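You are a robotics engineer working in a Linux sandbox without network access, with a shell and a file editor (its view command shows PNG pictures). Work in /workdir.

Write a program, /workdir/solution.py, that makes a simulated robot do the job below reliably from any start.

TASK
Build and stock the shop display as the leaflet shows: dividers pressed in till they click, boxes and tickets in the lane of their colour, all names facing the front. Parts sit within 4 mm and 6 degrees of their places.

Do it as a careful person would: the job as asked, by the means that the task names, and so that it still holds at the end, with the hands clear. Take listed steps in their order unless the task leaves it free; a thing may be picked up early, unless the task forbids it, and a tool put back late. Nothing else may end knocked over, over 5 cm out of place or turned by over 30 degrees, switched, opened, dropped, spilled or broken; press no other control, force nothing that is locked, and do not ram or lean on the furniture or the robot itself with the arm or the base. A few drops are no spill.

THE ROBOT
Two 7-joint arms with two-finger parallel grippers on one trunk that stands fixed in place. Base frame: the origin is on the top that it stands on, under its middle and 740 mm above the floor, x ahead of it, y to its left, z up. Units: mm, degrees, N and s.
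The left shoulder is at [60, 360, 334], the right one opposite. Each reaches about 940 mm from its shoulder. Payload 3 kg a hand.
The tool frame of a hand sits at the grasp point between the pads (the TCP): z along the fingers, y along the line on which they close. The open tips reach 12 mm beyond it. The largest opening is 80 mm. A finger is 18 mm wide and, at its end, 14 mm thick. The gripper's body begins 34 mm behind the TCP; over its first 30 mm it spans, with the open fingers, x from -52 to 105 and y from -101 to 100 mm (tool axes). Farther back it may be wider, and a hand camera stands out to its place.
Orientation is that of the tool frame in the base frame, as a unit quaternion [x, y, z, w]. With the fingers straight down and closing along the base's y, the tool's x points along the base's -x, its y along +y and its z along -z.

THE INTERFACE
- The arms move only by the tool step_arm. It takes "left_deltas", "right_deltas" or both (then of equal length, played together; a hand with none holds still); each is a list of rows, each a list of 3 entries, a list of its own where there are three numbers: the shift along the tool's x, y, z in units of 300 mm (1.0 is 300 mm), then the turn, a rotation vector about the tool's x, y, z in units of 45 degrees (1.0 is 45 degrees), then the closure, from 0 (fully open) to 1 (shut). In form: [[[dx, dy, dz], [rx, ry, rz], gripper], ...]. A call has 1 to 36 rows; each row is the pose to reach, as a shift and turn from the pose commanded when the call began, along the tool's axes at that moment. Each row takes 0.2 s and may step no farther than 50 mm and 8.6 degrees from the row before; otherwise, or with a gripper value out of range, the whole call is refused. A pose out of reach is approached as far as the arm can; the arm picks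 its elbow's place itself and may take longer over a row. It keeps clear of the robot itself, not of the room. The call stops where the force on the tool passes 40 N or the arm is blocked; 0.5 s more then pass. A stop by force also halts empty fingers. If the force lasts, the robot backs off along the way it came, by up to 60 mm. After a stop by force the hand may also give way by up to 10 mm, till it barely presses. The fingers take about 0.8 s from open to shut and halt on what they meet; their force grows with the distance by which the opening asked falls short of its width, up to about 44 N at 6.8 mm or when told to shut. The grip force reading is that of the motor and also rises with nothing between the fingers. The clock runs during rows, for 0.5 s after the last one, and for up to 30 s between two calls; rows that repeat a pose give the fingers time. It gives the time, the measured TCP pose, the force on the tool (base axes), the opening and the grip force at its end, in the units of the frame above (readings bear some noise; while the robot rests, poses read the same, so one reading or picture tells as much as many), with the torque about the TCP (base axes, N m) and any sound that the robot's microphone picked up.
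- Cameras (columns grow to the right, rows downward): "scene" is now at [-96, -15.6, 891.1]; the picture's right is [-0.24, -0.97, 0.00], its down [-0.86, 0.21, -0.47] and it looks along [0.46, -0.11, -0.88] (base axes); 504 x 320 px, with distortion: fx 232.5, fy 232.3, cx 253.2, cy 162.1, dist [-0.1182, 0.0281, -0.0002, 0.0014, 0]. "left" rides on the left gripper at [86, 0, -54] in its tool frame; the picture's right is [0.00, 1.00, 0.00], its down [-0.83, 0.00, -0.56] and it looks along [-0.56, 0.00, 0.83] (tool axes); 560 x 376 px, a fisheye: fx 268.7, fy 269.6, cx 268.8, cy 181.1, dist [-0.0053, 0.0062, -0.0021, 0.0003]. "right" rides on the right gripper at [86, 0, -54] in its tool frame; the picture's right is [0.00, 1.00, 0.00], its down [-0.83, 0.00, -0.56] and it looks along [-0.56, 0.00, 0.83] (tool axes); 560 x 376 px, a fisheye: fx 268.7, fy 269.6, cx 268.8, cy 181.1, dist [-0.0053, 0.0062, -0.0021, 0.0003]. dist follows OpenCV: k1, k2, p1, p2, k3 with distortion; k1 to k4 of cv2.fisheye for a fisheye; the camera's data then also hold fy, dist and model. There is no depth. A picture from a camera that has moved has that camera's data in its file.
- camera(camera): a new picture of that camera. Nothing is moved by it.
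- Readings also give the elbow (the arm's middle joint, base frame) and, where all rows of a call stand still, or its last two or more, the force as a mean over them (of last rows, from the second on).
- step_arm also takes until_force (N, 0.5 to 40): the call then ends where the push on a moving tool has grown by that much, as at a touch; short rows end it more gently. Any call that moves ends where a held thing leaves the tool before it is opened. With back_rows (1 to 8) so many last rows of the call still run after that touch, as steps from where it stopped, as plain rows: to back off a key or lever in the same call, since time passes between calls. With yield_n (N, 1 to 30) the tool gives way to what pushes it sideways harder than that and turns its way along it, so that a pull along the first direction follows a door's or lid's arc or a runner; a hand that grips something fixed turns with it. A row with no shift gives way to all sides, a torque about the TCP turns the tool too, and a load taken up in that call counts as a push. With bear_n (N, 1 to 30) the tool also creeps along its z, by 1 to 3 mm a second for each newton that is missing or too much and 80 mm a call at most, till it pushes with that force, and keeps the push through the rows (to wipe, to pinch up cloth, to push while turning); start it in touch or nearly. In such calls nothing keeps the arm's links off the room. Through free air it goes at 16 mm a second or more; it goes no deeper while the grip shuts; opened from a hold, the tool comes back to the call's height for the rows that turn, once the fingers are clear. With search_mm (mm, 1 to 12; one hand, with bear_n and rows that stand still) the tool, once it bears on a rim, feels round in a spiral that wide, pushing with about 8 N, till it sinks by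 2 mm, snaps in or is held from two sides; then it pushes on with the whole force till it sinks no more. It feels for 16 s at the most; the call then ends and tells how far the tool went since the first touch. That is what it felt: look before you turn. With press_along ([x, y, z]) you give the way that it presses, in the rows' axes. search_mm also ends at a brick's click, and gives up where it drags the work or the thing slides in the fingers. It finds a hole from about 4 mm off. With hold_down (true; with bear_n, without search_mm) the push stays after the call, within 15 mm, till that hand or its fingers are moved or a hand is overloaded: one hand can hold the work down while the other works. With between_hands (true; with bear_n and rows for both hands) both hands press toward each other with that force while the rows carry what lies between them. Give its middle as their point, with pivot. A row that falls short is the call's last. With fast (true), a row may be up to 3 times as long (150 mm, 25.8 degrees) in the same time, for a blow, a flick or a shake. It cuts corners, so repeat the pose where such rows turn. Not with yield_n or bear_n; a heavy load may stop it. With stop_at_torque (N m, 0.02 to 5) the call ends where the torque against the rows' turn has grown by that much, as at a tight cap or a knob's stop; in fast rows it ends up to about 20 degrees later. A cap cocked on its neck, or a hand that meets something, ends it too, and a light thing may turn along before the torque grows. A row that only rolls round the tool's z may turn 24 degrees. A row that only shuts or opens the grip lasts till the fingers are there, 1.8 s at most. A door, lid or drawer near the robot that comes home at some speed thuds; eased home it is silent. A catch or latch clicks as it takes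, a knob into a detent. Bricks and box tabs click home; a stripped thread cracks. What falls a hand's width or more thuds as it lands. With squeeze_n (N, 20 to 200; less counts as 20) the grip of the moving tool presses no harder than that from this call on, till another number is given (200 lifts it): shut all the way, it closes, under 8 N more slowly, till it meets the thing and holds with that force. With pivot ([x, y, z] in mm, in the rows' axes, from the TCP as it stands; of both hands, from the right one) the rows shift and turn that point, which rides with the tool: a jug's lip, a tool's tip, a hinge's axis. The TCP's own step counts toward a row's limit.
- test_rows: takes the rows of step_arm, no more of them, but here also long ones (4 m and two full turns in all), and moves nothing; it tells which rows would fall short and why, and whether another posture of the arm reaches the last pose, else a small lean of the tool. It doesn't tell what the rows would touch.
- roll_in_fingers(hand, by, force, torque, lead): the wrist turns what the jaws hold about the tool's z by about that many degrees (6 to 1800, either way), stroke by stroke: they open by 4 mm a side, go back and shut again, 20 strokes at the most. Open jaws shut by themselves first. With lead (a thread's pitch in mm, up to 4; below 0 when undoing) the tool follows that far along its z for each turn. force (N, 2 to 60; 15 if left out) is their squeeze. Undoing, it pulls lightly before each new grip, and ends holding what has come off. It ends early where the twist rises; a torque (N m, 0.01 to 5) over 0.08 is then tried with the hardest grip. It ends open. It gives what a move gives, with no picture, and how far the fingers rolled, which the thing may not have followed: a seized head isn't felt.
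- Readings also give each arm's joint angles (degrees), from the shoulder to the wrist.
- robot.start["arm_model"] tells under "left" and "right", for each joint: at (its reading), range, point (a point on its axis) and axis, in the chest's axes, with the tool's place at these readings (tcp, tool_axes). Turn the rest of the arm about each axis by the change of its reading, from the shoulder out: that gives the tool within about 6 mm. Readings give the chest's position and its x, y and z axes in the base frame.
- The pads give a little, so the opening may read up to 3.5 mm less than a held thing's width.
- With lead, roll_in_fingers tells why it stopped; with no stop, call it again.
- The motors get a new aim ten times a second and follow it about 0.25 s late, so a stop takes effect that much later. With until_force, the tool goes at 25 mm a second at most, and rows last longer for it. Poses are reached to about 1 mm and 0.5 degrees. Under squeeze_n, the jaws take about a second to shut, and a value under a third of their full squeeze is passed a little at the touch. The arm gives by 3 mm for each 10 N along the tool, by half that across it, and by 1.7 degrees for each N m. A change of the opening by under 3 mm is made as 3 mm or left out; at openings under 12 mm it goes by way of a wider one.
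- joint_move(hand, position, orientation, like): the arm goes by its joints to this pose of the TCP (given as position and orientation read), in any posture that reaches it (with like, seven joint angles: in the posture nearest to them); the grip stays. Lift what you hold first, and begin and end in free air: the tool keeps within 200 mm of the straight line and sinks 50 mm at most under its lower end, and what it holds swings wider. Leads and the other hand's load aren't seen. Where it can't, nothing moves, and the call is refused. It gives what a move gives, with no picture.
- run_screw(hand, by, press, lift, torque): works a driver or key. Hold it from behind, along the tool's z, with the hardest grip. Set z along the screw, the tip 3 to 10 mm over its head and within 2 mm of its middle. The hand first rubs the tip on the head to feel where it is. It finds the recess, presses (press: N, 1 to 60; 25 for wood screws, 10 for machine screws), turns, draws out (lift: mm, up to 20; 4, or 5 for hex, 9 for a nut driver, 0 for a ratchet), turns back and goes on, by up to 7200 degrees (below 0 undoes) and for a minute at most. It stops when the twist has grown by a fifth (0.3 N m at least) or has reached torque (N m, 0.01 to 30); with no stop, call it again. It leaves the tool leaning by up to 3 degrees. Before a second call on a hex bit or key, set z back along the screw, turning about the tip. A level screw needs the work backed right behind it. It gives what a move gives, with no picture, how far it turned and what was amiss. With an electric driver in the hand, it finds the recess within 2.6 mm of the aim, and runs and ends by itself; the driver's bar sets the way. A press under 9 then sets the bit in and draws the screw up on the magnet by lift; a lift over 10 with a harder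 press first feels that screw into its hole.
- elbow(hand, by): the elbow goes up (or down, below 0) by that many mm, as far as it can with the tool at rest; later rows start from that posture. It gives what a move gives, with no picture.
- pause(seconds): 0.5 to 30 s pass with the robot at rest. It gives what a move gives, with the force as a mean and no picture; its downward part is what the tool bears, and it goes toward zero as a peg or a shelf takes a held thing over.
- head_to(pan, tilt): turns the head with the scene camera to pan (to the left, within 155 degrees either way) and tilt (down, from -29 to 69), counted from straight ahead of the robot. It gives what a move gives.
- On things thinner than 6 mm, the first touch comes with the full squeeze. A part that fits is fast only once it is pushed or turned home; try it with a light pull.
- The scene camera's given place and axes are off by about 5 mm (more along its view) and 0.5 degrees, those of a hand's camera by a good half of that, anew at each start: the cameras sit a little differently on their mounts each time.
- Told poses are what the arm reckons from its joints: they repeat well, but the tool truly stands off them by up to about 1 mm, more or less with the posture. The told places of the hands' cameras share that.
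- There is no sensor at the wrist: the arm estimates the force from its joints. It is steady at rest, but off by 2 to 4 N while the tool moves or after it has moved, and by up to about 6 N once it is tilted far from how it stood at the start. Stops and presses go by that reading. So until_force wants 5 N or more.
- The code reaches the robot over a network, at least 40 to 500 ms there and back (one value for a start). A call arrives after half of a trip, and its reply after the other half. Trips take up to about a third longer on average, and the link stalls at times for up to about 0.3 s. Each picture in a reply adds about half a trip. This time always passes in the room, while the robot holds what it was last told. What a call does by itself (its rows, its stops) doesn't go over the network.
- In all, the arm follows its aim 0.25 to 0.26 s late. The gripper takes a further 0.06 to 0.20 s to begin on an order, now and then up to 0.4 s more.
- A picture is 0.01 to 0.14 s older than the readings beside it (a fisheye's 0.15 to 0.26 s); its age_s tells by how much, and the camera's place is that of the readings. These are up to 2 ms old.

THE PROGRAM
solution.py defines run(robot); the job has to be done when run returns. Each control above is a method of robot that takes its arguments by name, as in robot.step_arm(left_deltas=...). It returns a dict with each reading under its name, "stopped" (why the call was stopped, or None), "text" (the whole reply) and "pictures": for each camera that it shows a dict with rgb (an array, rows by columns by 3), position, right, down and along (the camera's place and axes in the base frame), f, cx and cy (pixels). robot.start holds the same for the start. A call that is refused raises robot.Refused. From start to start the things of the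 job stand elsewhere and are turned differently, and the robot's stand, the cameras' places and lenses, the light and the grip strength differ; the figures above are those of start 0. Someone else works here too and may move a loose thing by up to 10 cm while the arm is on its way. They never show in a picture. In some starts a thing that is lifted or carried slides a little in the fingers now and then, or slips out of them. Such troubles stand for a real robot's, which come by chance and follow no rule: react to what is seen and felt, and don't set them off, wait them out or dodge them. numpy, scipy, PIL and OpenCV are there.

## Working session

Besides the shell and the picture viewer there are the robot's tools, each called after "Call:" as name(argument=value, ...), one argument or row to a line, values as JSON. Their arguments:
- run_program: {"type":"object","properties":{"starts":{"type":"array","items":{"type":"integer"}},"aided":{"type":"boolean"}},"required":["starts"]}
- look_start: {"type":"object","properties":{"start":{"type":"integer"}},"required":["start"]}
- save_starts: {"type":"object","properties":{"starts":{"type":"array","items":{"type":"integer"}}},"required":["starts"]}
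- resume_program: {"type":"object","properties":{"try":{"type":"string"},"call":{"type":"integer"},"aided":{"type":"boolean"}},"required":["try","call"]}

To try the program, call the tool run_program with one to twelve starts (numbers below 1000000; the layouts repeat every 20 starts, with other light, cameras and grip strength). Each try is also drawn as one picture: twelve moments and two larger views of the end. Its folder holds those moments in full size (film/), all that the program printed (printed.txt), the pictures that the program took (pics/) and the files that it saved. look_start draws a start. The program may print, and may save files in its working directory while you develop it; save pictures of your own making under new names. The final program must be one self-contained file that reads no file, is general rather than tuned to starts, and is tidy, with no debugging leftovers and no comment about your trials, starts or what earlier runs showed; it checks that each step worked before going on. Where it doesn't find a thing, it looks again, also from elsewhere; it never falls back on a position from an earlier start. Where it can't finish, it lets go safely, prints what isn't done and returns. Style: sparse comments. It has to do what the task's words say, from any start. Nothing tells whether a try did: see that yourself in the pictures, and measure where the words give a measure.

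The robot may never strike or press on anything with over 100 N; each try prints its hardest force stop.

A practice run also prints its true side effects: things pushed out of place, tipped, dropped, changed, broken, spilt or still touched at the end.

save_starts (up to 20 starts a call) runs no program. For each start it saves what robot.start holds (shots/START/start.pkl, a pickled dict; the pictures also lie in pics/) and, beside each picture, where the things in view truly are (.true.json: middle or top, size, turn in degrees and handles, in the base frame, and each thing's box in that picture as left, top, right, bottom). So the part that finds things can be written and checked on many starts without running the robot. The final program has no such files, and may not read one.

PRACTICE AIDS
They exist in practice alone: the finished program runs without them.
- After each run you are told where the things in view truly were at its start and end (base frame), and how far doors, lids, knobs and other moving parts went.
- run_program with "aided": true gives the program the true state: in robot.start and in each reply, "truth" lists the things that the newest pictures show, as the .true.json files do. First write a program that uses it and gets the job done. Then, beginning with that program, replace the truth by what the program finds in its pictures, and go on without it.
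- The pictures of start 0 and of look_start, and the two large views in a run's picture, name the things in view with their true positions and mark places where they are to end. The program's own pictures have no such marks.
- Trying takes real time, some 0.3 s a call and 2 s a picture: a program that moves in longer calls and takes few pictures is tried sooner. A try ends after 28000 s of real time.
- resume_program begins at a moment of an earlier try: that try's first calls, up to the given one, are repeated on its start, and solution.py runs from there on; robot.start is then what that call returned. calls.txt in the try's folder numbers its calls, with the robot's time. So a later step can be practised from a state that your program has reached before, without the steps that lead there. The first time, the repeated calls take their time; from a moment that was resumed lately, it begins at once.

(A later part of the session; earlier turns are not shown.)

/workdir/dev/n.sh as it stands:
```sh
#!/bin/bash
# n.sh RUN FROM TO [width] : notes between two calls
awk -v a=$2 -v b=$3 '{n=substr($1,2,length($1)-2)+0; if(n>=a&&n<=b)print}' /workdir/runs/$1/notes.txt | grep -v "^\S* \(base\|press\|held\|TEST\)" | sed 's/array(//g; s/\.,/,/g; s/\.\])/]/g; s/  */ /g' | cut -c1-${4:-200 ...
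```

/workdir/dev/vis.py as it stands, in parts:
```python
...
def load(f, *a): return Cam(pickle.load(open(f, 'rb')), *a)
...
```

Call:
run_program(
  starts=[60,61,63,64,65,66,68,69],
  aided=true,
)

```text
start 60: the program ran to its end; ended at 1396 s after 744 calls; force stops 0; side effects: none; picture: runs/030_start60/film.png
truly, at the start (base frame, mm): front rail middle [374.0, -271.0, 26.0], turned 94.0 degrees; back panel middle [410.0, -310.0, 85.0], turned -90.0 degrees; teal floss box middle [288.0, 300.0, 45.0], turned -84.0 degrees; teal floss box middle [388.0, 130.0, 45.0], turned -100.0 degrees; teal price ticket middle [203.0, 220.0, 28.0], turned -90.0 degrees; orange plaster box middle [288.0, 215.0, 45.0], turned -20.0 degrees; orange plaster box middle [388.0, 300.0, 45.0], turned -90.0 degrees; orange price ticket middle [203.0, 140.0, 28.0], turned -90.0 degrees; purple cotton bud box middle [288.0, 130.0, 45.0], turned -98.0 degrees; purple cotton bud box middle [388.0, 215.0, 45.0], turned -76.0 degrees; purple price ticket middle [203.0, 300.0, 28.0], turned -90.0 degrees; lane divider middle [233.0, -225.0, 42.0], turned -90.0 degrees; lane divider middle [233.0, -281.0, 42.0], turned -90.0 degrees; lane divider middle [233.0, -337.0, 42.0], turned -90.0 degrees; lane divider middle [233.0, -393.0, 42.0], turned -90.0 degrees; display leaflet middle [564.0, 281.0, 133.0], turned -89.0 degrees
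truly, at the end (base frame, mm): front rail middle [257.0, -40.0, 35.0], turned -90.0 degrees; back panel middle [344.0, -39.0, 94.0], turned -90.0 degrees; teal floss box middle [323.0, 14.0, 90.0], turned -90.0 degrees; teal floss box middle [280.0, 14.0, 66.0], turned -90.0 degrees; teal price ticket middle [256.0, 14.0, 41.0], turned -90.0 degrees; orange plaster box middle [280.0, -38.0, 66.0], turned -90.0 degrees; orange plaster box middle [323.0, -41.0, 90.0], turned -90.0 degrees; orange price ticket middle [257.0, -39.0, 41.0], turned -90.0 degrees; purple cotton bud box middle [280.0, -94.0, 66.0], turned -91.0 degrees; purple cotton bud box middle [323.0, -94.0, 90.0], turned -90.0 degrees; purple price ticket middle [203.0, 303.0, 28.0], turned -90.0 degrees; lane divider middle [302.0, 41.0, 51.0], turned -90.0 degrees; lane divider middle [302.0, -13.0, 51.0], turned -90.0 degrees; lane divider middle [302.0, -67.0, 51.0], turned -90.0 degrees; lane divider middle [302.0, -121.0, 51.0], turned -90.0 degrees
Trouble with the purple ticket: no free way for the right hand.
Trouble with the purple ticket: no free way for the right hand.
Trouble with the purple ticket: no free way for the right hand.
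Trouble with the purple ticket: no free way for the right hand.
Trouble with the purple ticket: no hand can get at it.
Trouble with the purple ticket: no hand can get at it.
GAVE UP 5 too many attempts with the purple ticket failed
The display is built and stocked.

start 61: the program ran to its end; ended at 1113 s after 543 calls; force stops 0; side effects: none; picture: runs/030_start61/film.png
truly, at the start (base frame, mm): front rail middle [324.0, -368.0, 26.0], turned 103.0 degrees; back panel middle [410.0, -260.0, 85.0], turned -90.0 degrees; teal floss box middle [288.0, 350.0, 45.0], turned -84.0 degrees; teal floss box middle [388.0, 180.0, 45.0], turned -100.0 degrees; teal price ticket middle [203.0, 270.0, 28.0], turned -90.0 degrees; orange plaster box middle [288.0, 265.0, 45.0], turned -20.0 degrees; orange plaster box middle [388.0, 350.0, 45.0], turned -90.0 degrees; orange price ticket middle [203.0, 190.0, 28.0], turned -90.0 degrees; purple cotton bud box middle [288.0, 180.0, 45.0], turned -98.0 degrees; purple cotton bud box middle [388.0, 265.0, 45.0], turned -76.0 degrees; purple price ticket middle [203.0, 350.0, 28.0], turned -90.0 degrees; lane divider middle [233.0, -175.0, 42.0], turned -90.0 degrees; lane divider middle [233.0, -231.0, 42.0], turned -90.0 degrees; lane divider middle [233.0, -287.0, 42.0], turned -90.0 degrees; lane divider middle [233.0, -343.0, 42.0], turned -90.0 degrees; display leaflet middle [570.0, 303.0, 133.0], turned -91.0 degrees
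truly, at the end (base frame, mm): front rail middle [257.0, 10.0, 35.0], turned -90.0 degrees; back panel middle [344.0, 10.0, 94.0], turned -90.0 degrees; teal floss box middle [324.0, 64.0, 90.0], turned -90.0 degrees; teal floss box middle [280.0, 64.0, 66.0], turned -91.0 degrees; teal price ticket middle [203.0, 270.0, 28.0], turned -90.0 degrees; orange plaster box middle [280.0, 12.0, 66.0], turned -91.0 degrees; orange plaster box middle [323.0, 9.0, 90.0], turned -91.0 degrees; orange price ticket middle [257.0, 10.0, 41.0], turned -91.0 degrees; purple cotton bud box middle [280.0, -44.0, 66.0], turned -91.0 degrees; purple cotton bud box middle [323.0, -44.0, 90.0], turned -91.0 degrees; purple price ticket middle [203.0, 350.0, 28.0], turned -90.0 degrees; lane divider middle [303.0, 91.0, 51.0], turned -90.0 degrees; lane divider middle [302.0, 37.0, 51.0], turned -90.0 degrees; lane divider middle [302.0, -17.0, 51.0], turned -90.0 degrees; lane divider middle [302.0, -71.0, 51.0], turned -90.0 degrees
Trouble with the orange ticket: the orange ticket does not sit right.
Trouble with the purple ticket: no hand can get at it.
Trouble with the teal ticket: no hand can get at it.
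Trouble with the purple ticket: no hand can get at it.
Trouble with the teal ticket: no hand can get at it.
Trouble with the purple ticket: no hand can get at it.
Trouble with the teal ticket: no hand can get at it.
Trouble with the purple ticket: no hand can get at it.
Trouble with the teal ticket: no hand can get at it.
GAVE UP 5 too many attempts with the purple ticket failed
The display is built and stocked.

start 63: the program ran to its end; ended at 973 s after 574 calls; force stops 1, the hardest at 40 N; side effects: none; picture: runs/030_start63/film.png
truly, at the start (base frame, mm): front rail middle [399.0, -146.0, 26.0], turned 93.0 degrees; back panel middle [411.0, -360.0, 85.0], turned -90.0 degrees; teal floss box middle [288.0, 250.0, 45.0], turned -84.0 degrees; teal floss box middle [388.0, 80.0, 45.0], turned -100.0 degrees; teal price ticket middle [203.0, 170.0, 28.0], turned -90.0 degrees; orange plaster box middle [288.0, 165.0, 45.0], turned -20.0 degrees; orange plaster box middle [388.0, 250.0, 45.0], turned -90.0 degrees; orange price ticket middle [203.0, 90.0, 28.0], turned -90.0 degrees; purple cotton bud box middle [288.0, 80.0, 45.0], turned -98.0 degrees; purple cotton bud box middle [408.0, 177.0, 45.0], turned 172.0 degrees; purple price ticket middle [203.0, 250.0, 28.0], turned -90.0 degrees; lane divider middle [233.0, -275.0, 42.0], turned -90.0 degrees; lane divider middle [233.0, -331.0, 42.0], turned -90.0 degrees; lane divider middle [233.0, -387.0, 42.0], turned -90.0 degrees; lane divider middle [233.0, -443.0, 42.0], turned -90.0 degrees; display leaflet middle [562.0, 252.0, 133.0], turned -89.0 degrees
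truly, at the end (base frame, mm): front rail middle [258.0, -90.0, 35.0], turned -90.0 degrees; back panel middle [344.0, -90.0, 94.0], turned -90.0 degrees; teal floss box middle [323.0, -36.0, 90.0], turned -90.0 degrees; teal floss box middle [280.0, -37.0, 66.0], turned -90.0 degrees; teal price ticket middle [256.0, -36.0, 41.0], turned -90.0 degrees; orange plaster box middle [279.0, -91.0, 66.0], turned -90.0 degrees; orange plaster box middle [323.0, -91.0, 90.0], turned -90.0 degrees; orange price ticket middle [257.0, -90.0, 41.0], turned -90.0 degrees; purple cotton bud box middle [280.0, -145.0, 66.0], turned -90.0 degrees; purple cotton bud box middle [323.0, -144.0, 90.0], turned -90.0 degrees; purple price ticket middle [257.0, -144.0, 41.0], turned -90.0 degrees; lane divider middle [303.0, -9.0, 51.0], turned -90.0 degrees; lane divider middle [303.0, -63.0, 51.0], turned -90.0 degrees; lane divider middle [303.0, -117.0, 51.0], turned -90.0 degrees; lane divider middle [302.0, -171.0, 51.0], turned -90.0 degrees; display base middle [303.0, -90.0, 34.0], turned -90.0 degrees
Trouble with the purple ticket: no hand can get at it.
Trouble with the teal ticket: the teal ticket does not sit right.
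Trouble with the teal ticket: no hand can get at it.
Trouble with the teal ticket: no hand can get at it.
Trouble with the teal ticket: no hand can get at it.
GAVE UP 5 too many attempts with the teal ticket failed
The display is built and stocked.

start 64: the program ran to its end; ended at 1442 s after 799 calls; force stops 0; side effects: none; picture: runs/030_start64/film.png
truly, at the start (base frame, mm): front rail middle [434.0, -260.0, 26.0], turned -96.0 degrees; back panel middle [460.0, -260.0, 85.0], turned -90.0 degrees; teal floss box middle [338.0, 350.0, 45.0], turned -84.0 degrees; teal floss box middle [438.0, 180.0, 45.0], turned -100.0 degrees; teal price ticket middle [253.0, 270.0, 28.0], turned -90.0 degrees; orange plaster box middle [338.0, 265.0, 45.0], turned -20.0 degrees; orange plaster box middle [455.0, 331.0, 45.0], turned 96.0 degrees; orange price ticket middle [253.0, 190.0, 28.0], turned -90.0 degrees; purple cotton bud box middle [338.0, 180.0, 45.0], turned -98.0 degrees; purple cotton bud box middle [438.0, 265.0, 45.0], turned -76.0 degrees; purple price ticket middle [253.0, 350.0, 28.0], turned -90.0 degrees; lane divider middle [283.0, -175.0, 42.0], turned -90.0 degrees; lane divider middle [283.0, -231.0, 42.0], turned -90.0 degrees; lane divider middle [283.0, -287.0, 42.0], turned -90.0 degrees; lane divider middle [283.0, -343.0, 42.0], turned -90.0 degrees; display leaflet middle [623.0, 340.0, 133.0], turned -90.0 degrees
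truly, at the end (base frame, mm): front rail middle [308.0, 10.0, 35.0], turned -90.0 degrees; back panel middle [397.0, 10.0, 94.0], turned -90.0 degrees; teal floss box middle [379.0, 65.0, 90.0], turned -90.0 degrees; teal floss box middle [332.0, 63.0, 66.0], turned -90.0 degrees; teal price ticket middle [308.0, 64.0, 41.0], turned -90.0 degrees; orange plaster box middle [331.0, 9.0, 66.0], turned -90.0 degrees; orange plaster box middle [364.0, 0.0, 98.0], turned -75.0 degrees; orange price ticket middle [308.0, 10.0, 41.0], turned -90.0 degrees; purple cotton bud box middle [334.0, -44.0, 66.0], turned -90.0 degrees; purple cotton bud box middle [363.0, -56.0, 99.0], turned -77.0 degrees; purple price ticket middle [319.0, -44.0, 49.0], turned -90.0 degrees; lane divider middle [354.0, 91.0, 51.0], turned -90.0 degrees; lane divider middle [353.0, 37.0, 51.0], turned -90.0 degrees; lane divider middle [353.0, -17.0, 51.0], turned -90.0 degrees; lane divider middle [353.0, -71.0, 51.0], turned -90.0 degrees
Trouble with the purple ticket: no free way for the right hand.
Trouble with the purple ticket: no free way for the right hand.
Trouble with the purple ticket: no free way for the right hand.
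Trouble with the purple ticket: no free way for the right hand.
Trouble with the purple ticket: the purple ticket does not go in.
Trouble with the purple ticket: no free way for the right hand.
Trouble with the purple ticket: the purple ticket does not sit right.
GAVE UP 5 too many attempts with the purple ticket failed
The display is built and stocked.

start 65: the program ran to its end; ended at 1972 s after 958 calls; force stops 1, the hardest at 40 N; side effects: none; picture: runs/030_start65/film.png
truly, at the start (base frame, mm): front rail middle [376.0, -248.0, 26.0], turned -82.0 degrees; back panel middle [411.0, -310.0, 85.0], turned -90.0 degrees; teal floss box middle [288.0, 300.0, 45.0], turned -84.0 degrees; teal floss box middle [368.0, 143.0, 45.0], turned -80.0 degrees; teal price ticket middle [203.0, 220.0, 28.0], turned -90.0 degrees; orange plaster box middle [288.0, 215.0, 45.0], turned -20.0 degrees; orange plaster box middle [388.0, 300.0, 45.0], turned -90.0 degrees; orange price ticket middle [203.0, 140.0, 28.0], turned -90.0 degrees; purple cotton bud box middle [288.0, 130.0, 45.0], turned -98.0 degrees; purple cotton bud box middle [388.0, 215.0, 45.0], turned -76.0 degrees; purple price ticket middle [203.0, 300.0, 28.0], turned -90.0 degrees; lane divider middle [233.0, -225.0, 42.0], turned -90.0 degrees; lane divider middle [233.0, -281.0, 42.0], turned -90.0 degrees; lane divider middle [233.0, -337.0, 42.0], turned -90.0 degrees; lane divider middle [233.0, -393.0, 42.0], turned -90.0 degrees; display leaflet middle [559.0, 288.0, 133.0], turned -89.0 degrees
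truly, at the end (base frame, mm): front rail middle [256.0, -40.0, 35.0], turned -90.0 degrees; back panel middle [343.0, -40.0, 94.0], turned -90.0 degrees; teal floss box middle [321.0, 13.0, 90.0], turned -91.0 degrees; teal floss box middle [279.0, 14.0, 66.0], turned -90.0 degrees; teal price ticket middle [179.0, 220.0, 16.0], turned -90.0 degrees; orange plaster box middle [279.0, -41.0, 66.0], turned -90.0 degrees; orange plaster box middle [322.0, -39.0, 90.0], turned -90.0 degrees; orange price ticket middle [256.0, -40.0, 41.0], turned -90.0 degrees; purple cotton bud box middle [278.0, -93.0, 66.0], turned -91.0 degrees; purple cotton bud box middle [321.0, -94.0, 90.0], turned -91.0 degrees; purple price ticket middle [180.0, 300.0, 17.0], turned -90.0 degrees; lane divider middle [301.0, 41.0, 51.0], turned -90.0 degrees; lane divider middle [301.0, -13.0, 51.0], turned -90.0 degrees; lane divider middle [301.0, -67.0, 51.0], turned -90.0 degrees; lane divider middle [301.0, -121.0, 51.0], turned -90.0 degrees
Trouble with the purple box: stopped in row 4 (left hand): the held thing left the tool.
Trouble with the orange box: stopped in row 8 (left hand): the held thing left the tool.
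Trouble with the panel: stopped in row 4 (right hand): the held thing left the tool.
Trouble with the teal ticket: stopped in row 5 (right hand): the held thing left the tool.
Trouble with the purple ticket: no free way for the right hand.
Trouble with the teal ticket: the teal ticket does not go in.
Trouble with the purple ticket: no free way for the right hand.
Trouble with the purple ticket: no free way for the right hand.
Trouble with the purple ticket: no free way for the right hand.
Trouble with the teal ticket: no free way for the right hand.
Trouble with the teal ticket: no free way for the right hand.
Trouble with the purple ticket: the fingers missed the purple ticket.
Trouble with the teal ticket: the purple ticket is not where it was.
Trouble with the teal ticket: no free way for the right hand.
Trouble with the teal ticket: the teal ticket is not where it was.
Trouble with the purple ticket: no free way for the right hand.
GAVE UP 5 too many attempts with the teal ticket failed
The display is built and stocked.

start 66: the program ran to its end; ended at 803 s after 511 calls; force stops 1, the hardest at 40 N; side effects: none; picture: runs/030_start66/film.png
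truly, at the start (base frame, mm): front rail middle [390.0, -360.0, 26.0], turned -90.0 degrees; back panel middle [460.0, -360.0, 85.0], turned -90.0 degrees; teal floss box middle [338.0, 250.0, 45.0], turned -84.0 degrees; teal floss box middle [438.0, 80.0, 45.0], turned -100.0 degrees; teal price ticket middle [253.0, 170.0, 28.0], turned -90.0 degrees; orange plaster box middle [348.0, 154.0, 45.0], turned -66.0 degrees; orange plaster box middle [457.0, 241.0, 45.0], turned -95.0 degrees; orange price ticket middle [253.0, 90.0, 28.0], turned -90.0 degrees; purple cotton bud box middle [338.0, 80.0, 45.0], turned -98.0 degrees; purple cotton bud box middle [438.0, 165.0, 45.0], turned -76.0 degrees; purple price ticket middle [253.0, 250.0, 28.0], turned -90.0 degrees; lane divider middle [283.0, -275.0, 42.0], turned -90.0 degrees; lane divider middle [283.0, -331.0, 42.0], turned -90.0 degrees; lane divider middle [283.0, -387.0, 42.0], turned -90.0 degrees; lane divider middle [283.0, -443.0, 42.0], turned -90.0 degrees; display leaflet middle [608.0, 233.0, 133.0], turned -90.0 degrees
truly, at the end (base frame, mm): front rail middle [308.0, -90.0, 35.0], turned -90.0 degrees; back panel middle [395.0, -90.0, 94.0], turned -90.0 degrees; teal floss box middle [373.0, -36.0, 90.0], turned -89.0 degrees; teal floss box middle [330.0, -36.0, 66.0], turned -90.0 degrees; teal price ticket middle [306.0, -36.0, 41.0], turned -90.0 degrees; orange plaster box middle [330.0, -91.0, 66.0], turned -89.0 degrees; orange plaster box middle [372.0, -90.0, 90.0], turned -90.0 degrees; orange price ticket middle [307.0, -90.0, 41.0], turned -90.0 degrees; purple cotton bud box middle [331.0, -143.0, 66.0], turned -90.0 degrees; purple cotton bud box middle [373.0,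 -144.0, 90.0], turned -90.0 degrees; purple price ticket middle [307.0, -144.0, 41.0], turned -90.0 degrees; lane divider middle [353.0, -9.0, 51.0], turned -90.0 degrees; lane divider middle [353.0, -63.0, 51.0], turned -90.0 degrees; lane divider middle [353.0, -117.0, 51.0], turned -90.0 degrees; lane divider middle [352.0, -171.0, 51.0], turned -90.0 degrees; display base middle [353.0, -90.0, 34.0], turned -90.0 degrees
Trouble with the purple ticket: no free way for the right hand.
The display is built and stocked.

start 68: the program ran to its end; ended at 777 s after 479 calls; force stops 0; side effects: none; picture: runs/030_start68/film.png
truly, at the start (base frame, mm): front rail middle [390.0, -260.0, 26.0], turned -90.0 degrees; back panel middle [460.0, -260.0, 85.0], turned -90.0 degrees; teal floss box middle [338.0, 350.0, 45.0], turned -84.0 degrees; teal floss box middle [456.0, 178.0, 45.0], turned 110.0 degrees; teal price ticket middle [253.0, 270.0, 28.0], turned -90.0 degrees; orange plaster box middle [338.0, 265.0, 45.0], turned -20.0 degrees; orange plaster box middle [438.0, 350.0, 45.0], turned -90.0 degrees; orange price ticket middle [253.0, 190.0, 28.0], turned -90.0 degrees; purple cotton bud box middle [351.0, 182.0, 45.0], turned 176.0 degrees; purple cotton bud box middle [438.0, 265.0, 45.0], turned -76.0 degrees; purple price ticket middle [253.0, 350.0, 28.0], turned -90.0 degrees; lane divider middle [283.0, -175.0, 42.0], turned -90.0 degrees; lane divider middle [283.0, -231.0, 42.0], turned -90.0 degrees; lane divider middle [283.0, -287.0, 42.0], turned -90.0 degrees; lane divider middle [283.0, -343.0, 42.0], turned -90.0 degrees; display leaflet middle [615.0, 350.0, 133.0], turned -92.0 degrees
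truly, at the end (base frame, mm): front rail middle [308.0, 10.0, 35.0], turned -90.0 degrees; back panel middle [395.0, 10.0, 94.0], turned -90.0 degrees; teal floss box middle [330.0, 66.0, 66.0], turned -90.0 degrees; teal floss box middle [374.0, 65.0, 90.0], turned -90.0 degrees; teal price ticket middle [308.0, 64.0, 41.0], turned -90.0 degrees; orange plaster box middle [331.0, 10.0, 66.0], turned -90.0 degrees; orange plaster box middle [374.0, 9.0, 90.0], turned -90.0 degrees; orange price ticket middle [306.0, 10.0, 41.0], turned -90.0 degrees; purple cotton bud box middle [330.0, -46.0, 66.0], turned -90.0 degrees; purple cotton bud box middle [374.0, -45.0, 90.0], turned -90.0 degrees; purple price ticket middle [308.0, -44.0, 41.0], turned -90.0 degrees; lane divider middle [353.0, 91.0, 51.0], turned -90.0 degrees; lane divider middle [353.0, 37.0, 51.0], turned -90.0 degrees; lane divider middle [353.0, -17.0, 51.0], turned -90.0 degrees; lane divider middle [353.0, -71.0, 51.0], turned -90.0 degrees
The display is built and stocked.

start 69: the program ran to its end; ended at 722 s after 433 calls; force stops 0; side effects: none; picture: runs/030_start69/film.png
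truly, at the start (base frame, mm): front rail middle [390.0, -260.0, 26.0], turned -90.0 degrees; back panel middle [460.0, -260.0, 85.0], turned -90.0 degrees; teal floss box middle [338.0, 350.0, 45.0], turned -84.0 degrees; teal floss box middle [438.0, 180.0, 45.0], turned -100.0 degrees; teal price ticket middle [253.0, 270.0, 28.0], turned -90.0 degrees; orange plaster box middle [337.0, 253.0, 45.0], turned -41.0 degrees; orange plaster box middle [438.0, 350.0, 45.0], turned -90.0 degrees; orange price ticket middle [253.0, 190.0, 28.0], turned -90.0 degrees; purple cotton bud box middle [338.0, 180.0, 45.0], turned -98.0 degrees; purple cotton bud box middle [438.0, 265.0, 45.0], turned -76.0 degrees; purple price ticket middle [253.0, 350.0, 28.0], turned -90.0 degrees; lane divider middle [283.0, -175.0, 42.0], turned -90.0 degrees; lane divider middle [283.0, -231.0, 42.0], turned -90.0 degrees; lane divider middle [283.0, -287.0, 42.0], turned -90.0 degrees; lane divider middle [283.0, -343.0, 42.0], turned -90.0 degrees; display leaflet middle [613.0, 334.0, 133.0], turned -89.0 degrees
truly, at the end (base frame, mm): front rail middle [308.0, 10.0, 35.0], turned -90.0 degrees; back panel middle [396.0, 10.0, 94.0], turned -90.0 degrees; teal floss box middle [374.0, 64.0, 90.0], turned -90.0 degrees; teal floss box middle [331.0, 64.0, 66.0], turned -90.0 degrees; teal price ticket middle [308.0, 64.0, 41.0], turned -90.0 degrees; orange plaster box middle [329.0, 10.0, 66.0], turned -91.0 degrees; orange plaster box middle [372.0, 10.0, 90.0], turned -90.0 degrees; orange price ticket middle [308.0, 10.0, 41.0], turned -90.0 degrees; purple cotton bud box middle [330.0, -45.0, 66.0], turned -91.0 degrees; purple cotton bud box middle [373.0, -44.0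, 90.0], turned -90.0 degrees; purple price ticket middle [306.0, -45.0, 41.0], turned -90.0 degrees; lane divider middle [353.0, 91.0, 51.0], turned -90.0 degrees; lane divider middle [353.0, 37.0, 51.0], turned -90.0 degrees; lane divider middle [353.0, -17.0, 51.0], turned -90.0 degrees; lane divider middle [353.0, -71.0, 51.0], turned -90.0 degrees
The display is built and stocked.
```

```bash
cd /workdir; ls runs | tail -9; for r in 030_start60 030_start61; do echo == $r; n=$(grep -n "STEP ('ticket'" runs/$r/notes.txt | head -1 | sed 's/.*\[\([0-9]*\)\].*/\1/'); dev/n.sh $r $n 2000 230 | head -60; done
```

```text
029_start1
030_start60
030_start61
030_start63
030_start64
030_start65
030_start66
030_start68
030_start69
== 030_start60
[338] confirm panel [-0.66 0.32 0.01] [ 0.03 -0.04 0.18] 0.72 123 <err [-0.1 1.3 -0.3] yaw 0 tilt 0> <err [ 0.5 0.9 -0.3] yaw 0 tilt 0>
[338] STEP ('ticket', 'orange', (-45.7, 0.0, 13)) 1
[342] plan [('orange ticket', 'right', [-6.0, 0.0, 43.0], 40, [257.0, -39.0, 29.0])] 3
[345] pick orange ticket right [-5.6 0. 43.28] [ 33. 0. -177.] moved [-0.22 -0.45 -0.09] [ 0.07 0.04 -0.03] 0.7 54 <err [-0. 1.4 0.2] yaw 0 tilt 0>
[348] grasp orange ticket right 40 39.1 [ 0.1 -0.5 0.3] <err [-0. -0.6 0.2] yaw 0 tilt 0>
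[356] lower ticket False -0.4 [-1.4 -0.6 -0.4] 
[359] confirm orange ticket [0. 0. 0.] [0. 0. 0.] 0.0 0 <err [-0.2 0.8 -0.2] yaw 0 tilt 0> <err [-0.2 0.8 -0.2] yaw 0 tilt 0>
[370] confirm orange ticket [-0.56 -0.19 0.27] [0.01 0.3 0.17] 0.87 112 <err [-0.8 0.6 0.1] yaw 0 tilt 0> <err [-0.2 0.8 -0.2] yaw 0 tilt 0>
[370] STEP ('ticket', 'teal', (-45.7, 54.0, 13)) 1
[394] plan [('teal ticket', 'right', [0.0, 0.0, 34.0], 40, [204.0, 142.0, 9.0])] 32
[397] pick teal ticket right [ 0. 0. 34.] [ 0. -1. -0.] moved [-0.54 -0.93 -0.31] [-0.06 -0.84 0.91] 0.84 62 <err [-0.1 0.9 -0.1] yaw 0 tilt 0>
[400] grasp teal ticket right 40 39.5 [ 1.8 1.4 -0.2] <err [-0.1 -0.1 -0.1] yaw 0 tilt 0>
[406] lower ticket True -0.5 [-0.3 -1. 0. ] 
[408] STEP ('ticket', 'teal', (-45.7, 54.0, 13)) 2
[409] plan [('teal ticket', 'right', [-6.0, 0.0, 43.0], 40, [257.0, 15.0, 29.0])] 0
[413] pick teal ticket right [-5.6 0. 43.28] [-31. 0. 177.] moved [-1.13 0.26 -0.03] [-0.03 -0.7 0.26] 0.68 55 <err [-0.5 0.1 -0. ] yaw -0 tilt 0>
[416] grasp teal ticket right 40 39.1 [ 0.8 -1.6 -0.6] <err [-0.5 0.1 -0. ] yaw -0 tilt 0>
[424] lower ticket False 0.0 [-1. 0.4 -0.1] 
[427] confirm teal ticket [0. 0. 0.] [0. 0. 0.] 0.0 0 <err [ 0.6 0.8 -0. ] yaw 0 tilt 3> <err [ 0.6 0.8 -0. ] yaw 0 tilt 3>
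[440] confirm teal ticket [-1.97 -1.03 0.03] [-0.07 -1.21 1.1 ] 0.75 122 <err [-1.4 -0.3 -0. ] yaw 1 tilt 3> <err [ 0.6 0.8 -0. ] yaw 0 tilt 3>
[440] STEP ('ticket', 'purple', (-45.7, -54.0, 13)) 1
[450] plan [('purple ticket', 'right', [0.0, 0.0, 34.0], 40, [204.0, 142.0, 9.0])] 17
[453] pick purple ticket right [ 0. 0. 34.] [-0. 51. 0.] moved [-0.67 0.2 0.02] [-0. 0.17 0.13] 0.88 38 <err [-0.3 1.1 -0.7] yaw 0 tilt 0>
[456] grasp purple ticket right 40 39.5 [2.2 2.1 1.5] <err [-0.3 0.1 -0.7] yaw 0 tilt 0>
[457] TROUBLE no free way for the right hand
[464] lower ticket True -0.0 [1.5 1.1 0.6] 
[484] stock [('purple ticket', [203, 301, 27], 0, 0.89, 0.84)]
[484] STEP ('ticket', 'purple', (-45.7, -54.0, 13)) 2
[492] plan [('purple ticket', 'right', [0.0, 0.0, 34.0], 40, [204.0, 142.0, 9.0])] 13
[495] pick purple ticket right [ 0. 0. 34.] [-0. 59. 0.] moved [0.05 0.28 0.02] [-0.01 -0.02 -0.19] 0.88 37 <err [-0.3 0.4 -0.7] yaw 0 tilt 0>
[498] grasp purple ticket right 40 39.5 [0.6 1.1 0. ] <err [-0.3 0.4 -0.7] yaw 0 tilt 0>
[499] TROUBLE no free way for the right hand
[506] lower ticket True 0.2 [ 2.8 -0.3 2.5] 
[526] stock [('purple ticket', [203, 301, 27], 0, 0.89, 0.84)]
[526] STEP ('ticket', 'purple', (-45.7, -54.0, 13)) 3
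[534] plan [('purple ticket', 'right', [0.0, 0.0, 34.0], 40, [204.0, 142.0, 9.0])] 13
[537] pick purple ticket right [ 0. 0. 34.] [-0. 51. -0.] moved [-0.15 0.74 0.04] [-0.01 0.08 -0.1 ] 0.88 38 <err [-0.5 1.1 -0.7] yaw -0 tilt 0>
[540] grasp purple ticket right 40 39.5 [3.3 2. 2.1] <err [-0.5 0.1 -0.7] yaw -0 tilt 0>
[541] TROUBLE no free way for the right hand
[548] lower ticket True -0.1 [ 1.1 -1.4 1.3] 
[568] stock [('purple ticket', [203, 302, 27], 0, 0.89, 0.84)]
[568] STEP ('ticket', 'purple', (-45.7, -54.0, 13)) 4
[576] plan [('purple ticket', 'right', [0.0, 0.0, 34.0], 40, [204.0, 142.0, 9.0])] 14
[579] pick purple ticket right [ 0. 0. 34.] [-0. 60. -0.] moved [-0.17 0.27 0.01] [-0.01 0.05 0.09] 0.88 37 <err [-0.6 0.4 -0.7] yaw 0 tilt 0>
[582] grasp purple ticket right 40 39.5 [2.8 0.4 1.3] <err [-0.6 0.4 -0.7] yaw 0 tilt 0>
[583] TROUBLE no free way for the right hand
[590] lower ticket True -0.1 [2.6 0.3 1.7] 
[610] stock [('purple ticket', [202, 302, 27], 0, 0.89, 0.84)]
[610] STEP ('ticket', 'purple', (-45.7, -54.0, 13)) 5
[658] TROUBLE no hand can get at it
[675] stock [('purple ticket', [202, 302, 27], 0, 0.89, 0.84)]
[675] STEP ('ticket', 'purple', (-45.7, -54.0, 13)) 6
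[723] TROUBLE no hand can get at it
[740] stock [('purple ticket', [202, 302, 27], 0, 0.89, 0.84)]
[740] GAVE UP 5 too many attempts with the purple ticket failed
== 030_start61
[337] confirm panel [-0.85 -0.64 0.02] [ 0.02 -0.03 -0.07] 0.73 124 <err [0.5 0.3 0. ] yaw -0 tilt 0> <err [1.3 0.9 0. ] yaw -0 tilt 0>
[337] STEP ('ticket', 'orange', (-45.7, 0.0, 13)) 1
[338] plan [('orange ticket', 'right', [-6.0, 0.0, 43.0], 40, [258.0, 11.0, 29.0])] 1
[341] pick orange ticket right [-5.6 0. 43.28] [-19. 1. 179.] moved [-2.02 -0.57 0.27] [-0.02 -0.25 0.53] 0.8 90 <err [-0.5 1.2 4.5] yaw 0 tilt 0>
[344] grasp orange ticket right 40 39.1 [-0.7 -0.2 -2.7] <err [-0.5 0.2 4.5] yaw 0 tilt 0>
[352] lower ticket False -0.3 [0.6 1.2 0. ] 
[355] confirm orange ticket [0. 0. 0.] [0. 0. 0.] 0.0 0 <err [ 2.7 1.1 -0.1] yaw -0 tilt 6> <err [ 2.7 1.1 -0.1] yaw -0 tilt 6>
[369] confirm orange ticket [-3.8 -1.03 0.78] [-0.03 -2.15 0.13] 0.9 131 <err [-1.1 0.1 0.7] yaw -0 tilt 6> <err [ 2.7 1.1 -0.1] yaw -0 tilt 6>
[369] TROUBLE the orange ticket does not sit right
[380] stock [('orange ticket', [254, 10, 42], 0, 0.68, 0.82)]
[380] STEP ('ticket', 'purple', (-45.7, -54.0, 13)) 1
[380] TROUBLE no hand can get at it
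[399] stock [('teal ticket', [203, 272, 28], 2, 0.79, 0.8), ('purple ticket', [205, 352, 29], 4, 0.74, 0.86)]
[399] STEP ('ticket', 'orange', (-45.7, 0.0, 13)) 2
[403] plan [('orange ticket', 'left', [-7.0, 0.0, 42.0], 40, [258.0, 11.0, 29.0])] 5
[406] pick orange ticket left [-7.5 0. 42.39] [-50. 0. 173.] moved [ 0.62 -0.25 -0.04] [ 0.03 0.19 -0.92] 0.86 36 <err [-0.5 -0.2 0.7] yaw -1 tilt 6>
[409] grasp orange ticket left 40 39.1 [1. 0.8 0.1] <err [-0.5 -0.2 0.7] yaw -1 tilt 6>
[417] lower ticket False 0.1 [ 1. -0.1 -1.4] 
[420] confirm orange ticket [ 2.31 -0.03 -0.02] [ 0.01 1.25 -1.05] 0.78 27 <err [ 3. 1.1 -0.1] yaw -0 tilt 0> <err [ 0.7 1.1 -0.1] yaw 1 tilt 0>
[420] STEP ('ticket', 'teal', (-45.7, 54.0, 13)) 1
[420] TROUBLE no hand can get at it
[437] stock [('teal ticket', [203, 272, 28], 2, 0.79, 0.8), ('purple ticket', [205, 352, 29], 4, 0.74, 0.86)]
[437] STEP ('ticket', 'purple', (-45.7, -54.0, 13)) 2
[437] TROUBLE no hand can get at it
[454] stock [('teal ticket', [203, 272, 28], 2, 0.79, 0.8), ('purple ticket', [205, 352, 29], 4, 0.74, 0.86)]
[454] STEP ('ticket', 'teal', (-45.7, 54.0, 13)) 2
[454] TROUBLE no hand can get at it
[471] stock [('teal ticket', [203, 272, 28], 2, 0.79, 0.8), ('purple ticket', [205, 352, 29], 4, 0.74, 0.86)]
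[471] STEP ('ticket', 'purple', (-45.7, -54.0, 13)) 3
[471] TROUBLE no hand can get at it
[488] stock [('teal ticket', [203, 272, 28], 2, 0.79, 0.8), ('purple ticket', [205, 352, 29], 4, 0.74, 0.86)]
[488] STEP ('ticket', 'teal', (-45.7, 54.0, 13)) 3
[488] TROUBLE no hand can get at it
[505] stock [('teal ticket', [203, 272, 28], 2, 0.79, 0.8), ('purple ticket', [205, 352, 29], 4, 0.74, 0.86)]
[505] STEP ('ticket', 'purple', (-45.7, -54.0, 13)) 4
[505] TROUBLE no hand can get at it
[522] stock [('teal ticket', [203, 272, 28], 2, 0.79, 0.8), ('purple ticket', [205, 352, 29], 4, 0.74, 0.86)]
[522] STEP ('ticket', 'teal', (-45.7, 54.0, 13)) 4
[522] TROUBLE no hand can get at it
[539] stock [('teal ticket', [203, 272, 28], 2, 0.79, 0.8), ('purple ticket', [205, 352, 29], 4, 0.74, 0.86)]
[539] GAVE UP 5 too many attempts with the purple ticket failed
```

```bash
cd /workdir; grep -E "^\[(44[0-9]|45[0-9]|46[0-4])\]" runs/030_start60/notes.txt | cut -c1-190; cat dev/calls.py; python dev/calls.py 030_start60 450 466 right; sed -n 80,140p dev/lib.py
```

```text
[440] confirm teal ticket [-1.97 -1.03  0.03] [-0.07 -1.21  1.1 ] 0.75 122 <err [-1.4 -0.3 -0. ] yaw 1 tilt 3> <err [ 0.6  0.8 -0. ] yaw 0 tilt 3>
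[440] STEP ('ticket', 'purple', (-45.7, -54.0, 13)) 1
[450] plan [('purple ticket', 'right', [0.0, 0.0, 34.0], 40, [204.0, 142.0, 9.0])] 17
[453] pick purple ticket right [ 0.  0. 34.] [-0. 51.  0.] moved [-0.67  0.2   0.02] [-0.    0.17  0.13] 0.88 38 <err [-0.3  1.1 -0.7] yaw 0 tilt 0>
[456] grasp purple ticket right 40 39.5 [2.2 2.1 1.5] <err [-0.3  0.1 -0.7] yaw 0 tilt 0>
[457] TROUBLE no free way for the right hand
[462] held purple ticket <err [-0.5  0.3 -0.6] yaw 0 tilt 0>
[464] lower ticket True -0.0 [1.5 1.1 0.6] 
import pickle,sys
L=pickle.load(open(f'/workdir/runs/{sys.argv[1]}/log.pkl','rb')); s=sys.argv[4] if len(sys.argv)>4 else 'right'
for i in range(int(sys.argv[2]),min(len(L),int(sys.argv[3])+1)):
    n,k,r=L[i]
    if n=='step_arm': print(i,r['time'],r[s+'_position'],r[s+'_orientation'],'F',r[s+'_contact_force'],'M',r[s+'_moment'],r[s+'_grip_width'],r[s+'_grasp_force'],(r['stopped'] or '')[:60],[l for l in r['text'].split('\n') if l.startswith('heard')])
    else: print(i,n)
450 test_rows
451 test_rows
452 763.4 [203.0, 301.1, 83.9] [-0.001, 0.902, 0.0, -0.432] F [3.0, 1.2, -0.4] M [-0.03, 0.21, -0.22] 60.0 0.0  []
453 camera
454 764.6 [202.7, 300.7, 64.5] [0.0, 0.9, -0.004, -0.435] F [4.3, 2.6, 1.1] M [-0.03, 0.19, 0.09] 60.0 0.1  []
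455 766.3 [202.6, 301.2, 42.4] [0.001, 0.9, -0.003, -0.435] F [2.9, 1.5, 0.9] M [-0.12, 0.18, -0.09] 60.0 0.0  []
456 768.7 [202.6, 301.2, 42.4] [0.0, 0.9, -0.002, -0.435] F [2.2, 2.1, 1.5] M [-0.1, 0.08, -0.06] 39.5 16.1  []
457 770.1 [202.3, 300.9, 64.4] [0.0, 0.9, -0.002, -0.435] F [2.6, 1.3, 0.2] M [0.04, 0.06, 0.03] 39.5 16.3  []
458 771.3 [202.3, 300.9, 64.2] [0.0, 0.9, -0.002, -0.435] F [2.7, 1.2, 0.2] M [0.05, 0.07, 0.02] 39.5 15.9  []
459 772.7 [202.3, 301.3, 86.5] [0.0, 0.9, -0.002, -0.435] F [2.7, 2.1, -0.8] M [0.05, 0.23, 0.1] 39.5 16.3  []
460 test_rows
461 774.7 [203.4, 301.4, 78.5] [0.0, 0.9, -0.002, -0.435] F [3.5, -0.2, -0.3] M [0.11, 0.27, -0.14] 39.5 15.9  []
462 camera
463 775.9 [202.3, 301.7, 78.5] [0.0, 0.9, -0.002, -0.435] F [1.6, 1.2, 0.7] M [0.02, 0.08, -0.08] 39.5 16.0  []
464 778.3 [202.8, 300.7, 42.4] [0.0, 0.9, -0.002, -0.435] F [1.5, 1.1, 0.6] M [-0.15, 0.23, 0.05] 39.5 16.4 stopped in row 3 (right hand): the force on the tool changed []
465 779.6 [202.8, 300.7, 42.3] [0.0, 0.9, -0.002, -0.435] F [1.5, 1.8, -0.4] M [-0.15, 0.22, 0.06] 49.8 0.0  []
466 781.4 [202.8, 300.9, 97.4] [0.0, 0.9, -0.002, -0.435] F [3.1, 2.0, -0.1] M [-0.02, 0.12, 0.1] 49.8 0.0  []
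STEPS = [s for st in STAGES for s in st]
def snap(run, call):
    tags = [x[0] for x in pickle.load(open(f'/workdir/runs/{run}/snaps.pkl', 'rb')) if isinstance(x[0], int) and x[0] <= call]
    return restore(run, tags[-1])
def blockers(b, shape, T, without=()):
    out = []
    for t in b.fixed + b.furniture + b.holders + b.others(*without):
        d = min(t.distance(carry(T, shape.at)).min(), shape.distance(carry(inv(T) @ t.pose, t.shape.at)).min())
        if d < 3: out.append(f'{t}:{d:.0f}')
    z = carry(T, shape.at)[:, 2].min()
    return out + [f'table:{z:.0f}'] * bool(z < 2)
def why(job, t, only=lambda g: True):
    for n, g in enumerate(GRIPS[t.kind]):
        tool = t.pose @ g.pose
        if abs(tool[2, 1]) < .75 and tool[2, 2] < -.25 and only(g):
            print(n, g.pose[:3, 3].round(), 'w', g.width, 'lean', round(angle(tool[:3, 2], -Z)), ''.join(a.name[0] for a in job.arms if a.reaches(tool)), blockers(job.bench, hand(g.width + 10), tool, [t]))
```

View /workdir/runs/030_start64/film.png

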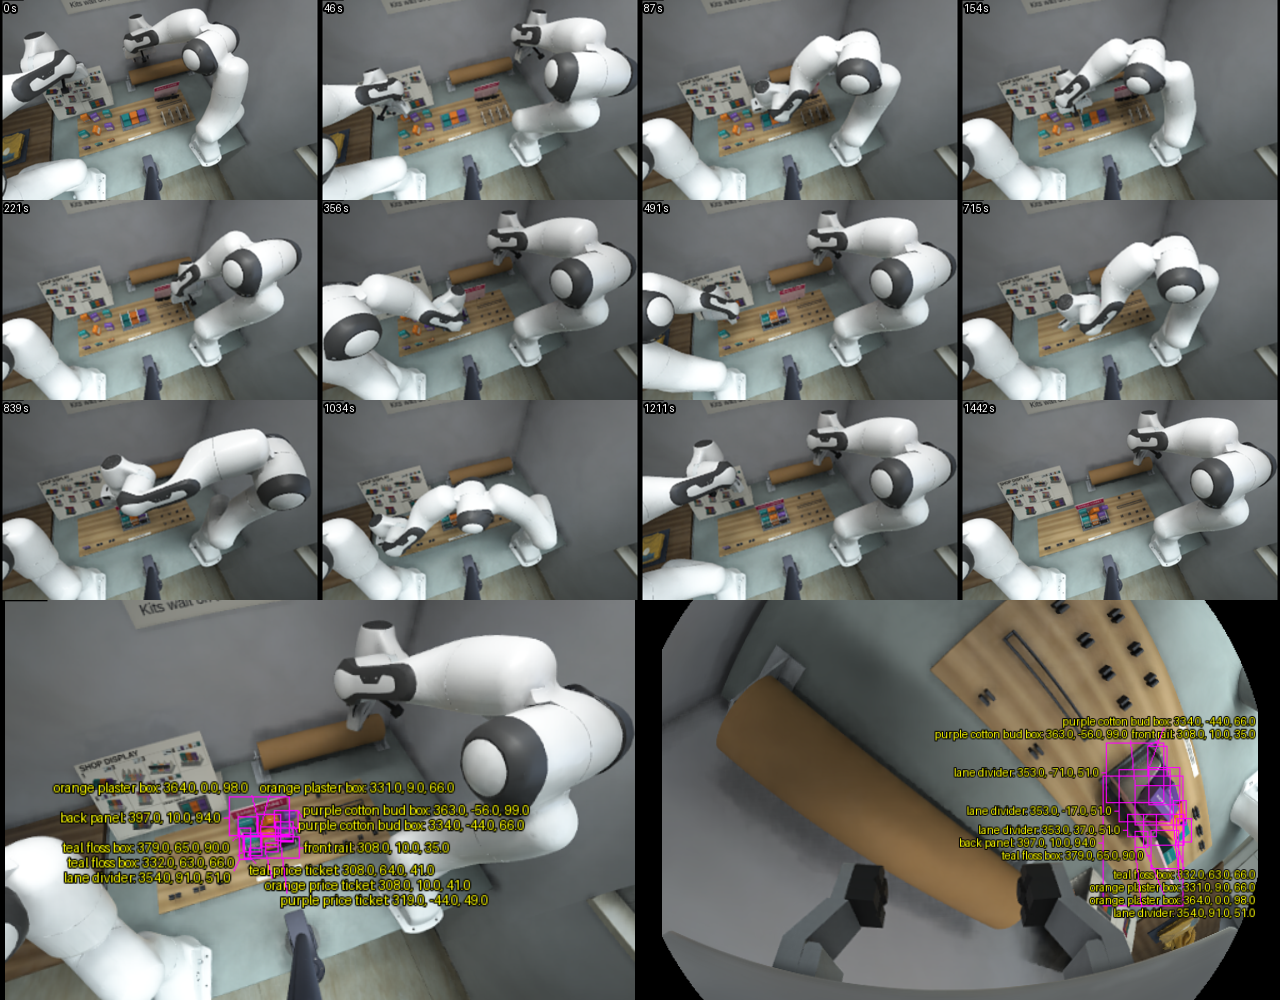

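```bash
cd /workdir; cat > dev/moved.py <<'P'
import pickle,sys,numpy as np
L=pickle.load(open(f'/workdir/runs/{sys.argv[1]}/log.pkl','rb')); a,b=int(sys.argv[2]),int(sys.argv[3])
prev=None
for i,(n,k,r) in enumerate(L):
    if 'truth' not in r or not a<=i<=b: continue
    cur=[(t['name'],np.array(t['centre']),t['yaw'],t.get('tilt')) for t in r['truth']]
    if prev is None: prev=[]
    for nm,c,y,t in cur:
        same=[p for p in prev if p[0]==nm]
        p=min(same,key=lambda p:np.linalg.norm(p[1]-c)) if same else None
        if p is None or np.linalg.norm(p[1]-c)>2.5:
            if p is not None and (len(sys.argv)<5 or sys.argv[4] in nm): print(i,n,nm,p[1],'->',c,y,t)
            prev.append((nm,c))
P
python dev/moved.py 030_start64 400 800 box; n=$(grep -n "STEP ('ticket', 'purple" runs/030_start64/notes.txt | head -1 | sed 's/.*\[\([0-9]*\)\].*/\1/'); dev/n.sh 030_start64 $n 2000 200 | grep -v stock | head -50
```

```text
400 joint_move teal floss box [373.  63.  90.] -> [332.  63.  66.] -90.0 0
400 joint_move orange plaster box [331.  11.  66.] -> [373.  10.  90.] -90.0 0
400 joint_move purple cotton bud box [331. -44.  66.] -> [374. -45.  90.] -90.0 0
698 step_arm teal floss box [373.  63.  90.] -> [379.  65.  90.] -90.0 0
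698 step_arm orange plaster box [373.  10.  90.] -> [364.   0.  98.] -75.0 36
698 step_arm purple cotton bud box [374. -45.  90.] -> [362. -55.  99.] -76.0 37
769 step_arm purple cotton bud box [331. -44.  66.] -> [334. -44.  66.] -90.0 0
[393] confirm teal ticket [ 2.19 -0.55 0.08] [0.05 1.04 0.2 ] 0.57 72 <err [ 2.8 -0.4 -0.2] yaw 0 tilt 6> <err [ 0.7 0.1 -0.2] yaw 0 tilt 6>
[393] STEP ('ticket', 'purple', (-45.7, -54.0, 13)) 1
[403] plan [('purple ticket', 'right', [-4.0, 0.0, 44.0], 40, [254.0, 271.0, 9.0])] 16
[407] pick purple ticket right [-4.4 0. 43.64] [ 9. 5. -175.] moved [-1.58 -1.01 0.17] [-0.77 -0.99 -5.42] 0.82 57 <err [-2.1 0.2 1.1] yaw -1 tilt 0>
[410] grasp purple ticket right 40 39.2 [-0.5 -2.2 2.1] <err [-2.1 0.2 1.1] yaw 0 tilt 1>
[411] TROUBLE no free way for the right hand
[419] lower ticket True 0.1 [ 0.9 -0.3 2. ] 
[445] STEP ('ticket', 'purple', (-45.7, -54.0, 13)) 2
[453] plan [('purple ticket', 'right', [-4.0, 0.0, 44.0], 40, [254.0, 271.0, 9.0])] 11
[459] pick purple ticket right [-4.4 0. 43.64] [-11. -3. 179.] moved [-0.04 -0.2 -0.05] [-0.2 -0.27 -1.05] 0.83 56 <err [-2.1 0. 1.1] yaw -2 tilt 0>
[462] grasp purple ticket right 40 39.2 [ 0.8 -0.4 2. ] <err [-2.1 0. 1.1] yaw -1 tilt 1>
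[463] TROUBLE no free way for the right hand
[471] lower ticket True 0.0 [ 0.8 -0.8 1.2] 
[493] STEP ('ticket', 'purple', (-45.7, -54.0, 13)) 3
[501] plan [('purple ticket', 'right', [0.0, 0.0, 34.0], 40, [254.0, 271.0, 9.0])] 10
[505] pick purple ticket right [ 0. 0. 34.] [ 10. -3. 178.] moved [ 0.52 -0.01 -0.18] [-0.08 -0.08 -0.02] 0.81 62 <err [-1.6 0. 0.9] yaw -2 tilt 0>
[508] grasp purple ticket right 40 39.6 [ 0.4 0.2 -0.1] <err [-1.6 0. 0.9] yaw -2 tilt 1>
[509] TROUBLE no free way for the right hand
[516] lower ticket True -0.1 [-0.3 -0.5 1.7] 
[521] WIDE [320.8, -462.9, 501.3] [-37.2, 64.4, 114.4, 136.2, -55.4, 87.0, -61.6]
[539] STEP ('ticket', 'purple', (-45.7, -54.0, 13)) 4
[555] plan [('purple ticket', 'right', [0.0, 0.0, 34.0], 40, [254.0, 271.0, 9.0])] 21
[559] pick purple ticket right [ 0. 0. 34.] [ 10. -3. 178.] moved [-0.23 -0.33 -0.07] [-0.14 -0.51 -0.3 ] 0.82 62 <err [-1.8 -0.3 0.8] yaw -2 tilt 0>
[562] grasp purple ticket right 40 39.6 [ 0.9 -0.2 0.7] <err [-1.8 0.7 0.8] yaw -2 tilt 0>
[563] TROUBLE no free way for the right hand
[570] lower ticket True -0.2 [ 0. -0.4 1.2] 
[575] WIDE [304.0, -466.9, 523.0] [-39.9, 59.7, 114.7, 136.8, -52.3, 83.1, -64.3]
[593] STEP ('ticket', 'purple', (-45.7, -54.0, 13)) 5
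[605] plan [('purple ticket', 'right', [0.0, 0.0, 34.0], 40, [254.0, 191.0, 9.0])] 12
[608] pick purple ticket right [ 0. 0. 34.] [ 33. -3. 175.] moved [ 0.69 -0.15 -0.25] [-0.07 0.75 -0.68] 0.76 62 <err [-1.1 0.5 0.6] yaw -3 tilt 0>
[611] grasp purple ticket right 40 39.6 [0.3 0. 0.2] <err [-1.1 0.5 0.6] yaw -3 tilt 0>
[617] lower ticket True 12.8 [ 1.5 -0.9 -0.2] 
[618] lower ticket True 12.5 [1.4 0.2 0.3] 
[622] lower ticket True 12.3 [ 0. -0.8 0. ] 
[623] lower ticket True 12.2 [-0.4 -0.6 0.2] 
[627] lower ticket True 11.7 [ 1.8 -0.9 0.2] 
[628] lower ticket True 11.7 [ 1.6 -0.9 0.3] 
[632] lower ticket True 11.8 [ 1.1 -0.8 1.2] 
[633] lower ticket True 11.7 [ 1. -0.6 0.5] 
[637] lower ticket True 11.6 [ 0. -0.5 0.6] 
[638] lower ticket True 11.5 [ 0.5 -0.5 0.3] 
[639] TROUBLE the purple ticket does not go in
[646] lower ticket True -0.7 [ 0.7 -0.8 0.4] 
[669] STEP ('ticket', 'purple', (-45.7, -54.0, 13)) 6
[677] plan [('purple ticket', 'right', [0.0, 0.0, 34.0], 40, [254.0, 271.0, 9.0])] 12
[683] pick purple ticket right [ 0. 0. 34.] [-13. -2. 177.] moved [-0.62 0.26 0.03] [ 0.09 -0.91 1.39] 0.87 59 <err [-1.7 -0.2 0.6] yaw -1 tilt 0>
[686] grasp purple ticket right 40 39.6 [-0.6 -1.7 0.9] <err [-1.7 -0.2 0.6] yaw -1 tilt 1>
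[687] TROUBLE no free way for the right hand
[712] STEP ('ticket', 'purple', (-45.7, -54.0, 13)) 7
[724] plan [('purple ticket', 'right', [0.0, 0.0, 34.0], 40, [254.0, 191.0, 9.0])] 14
```

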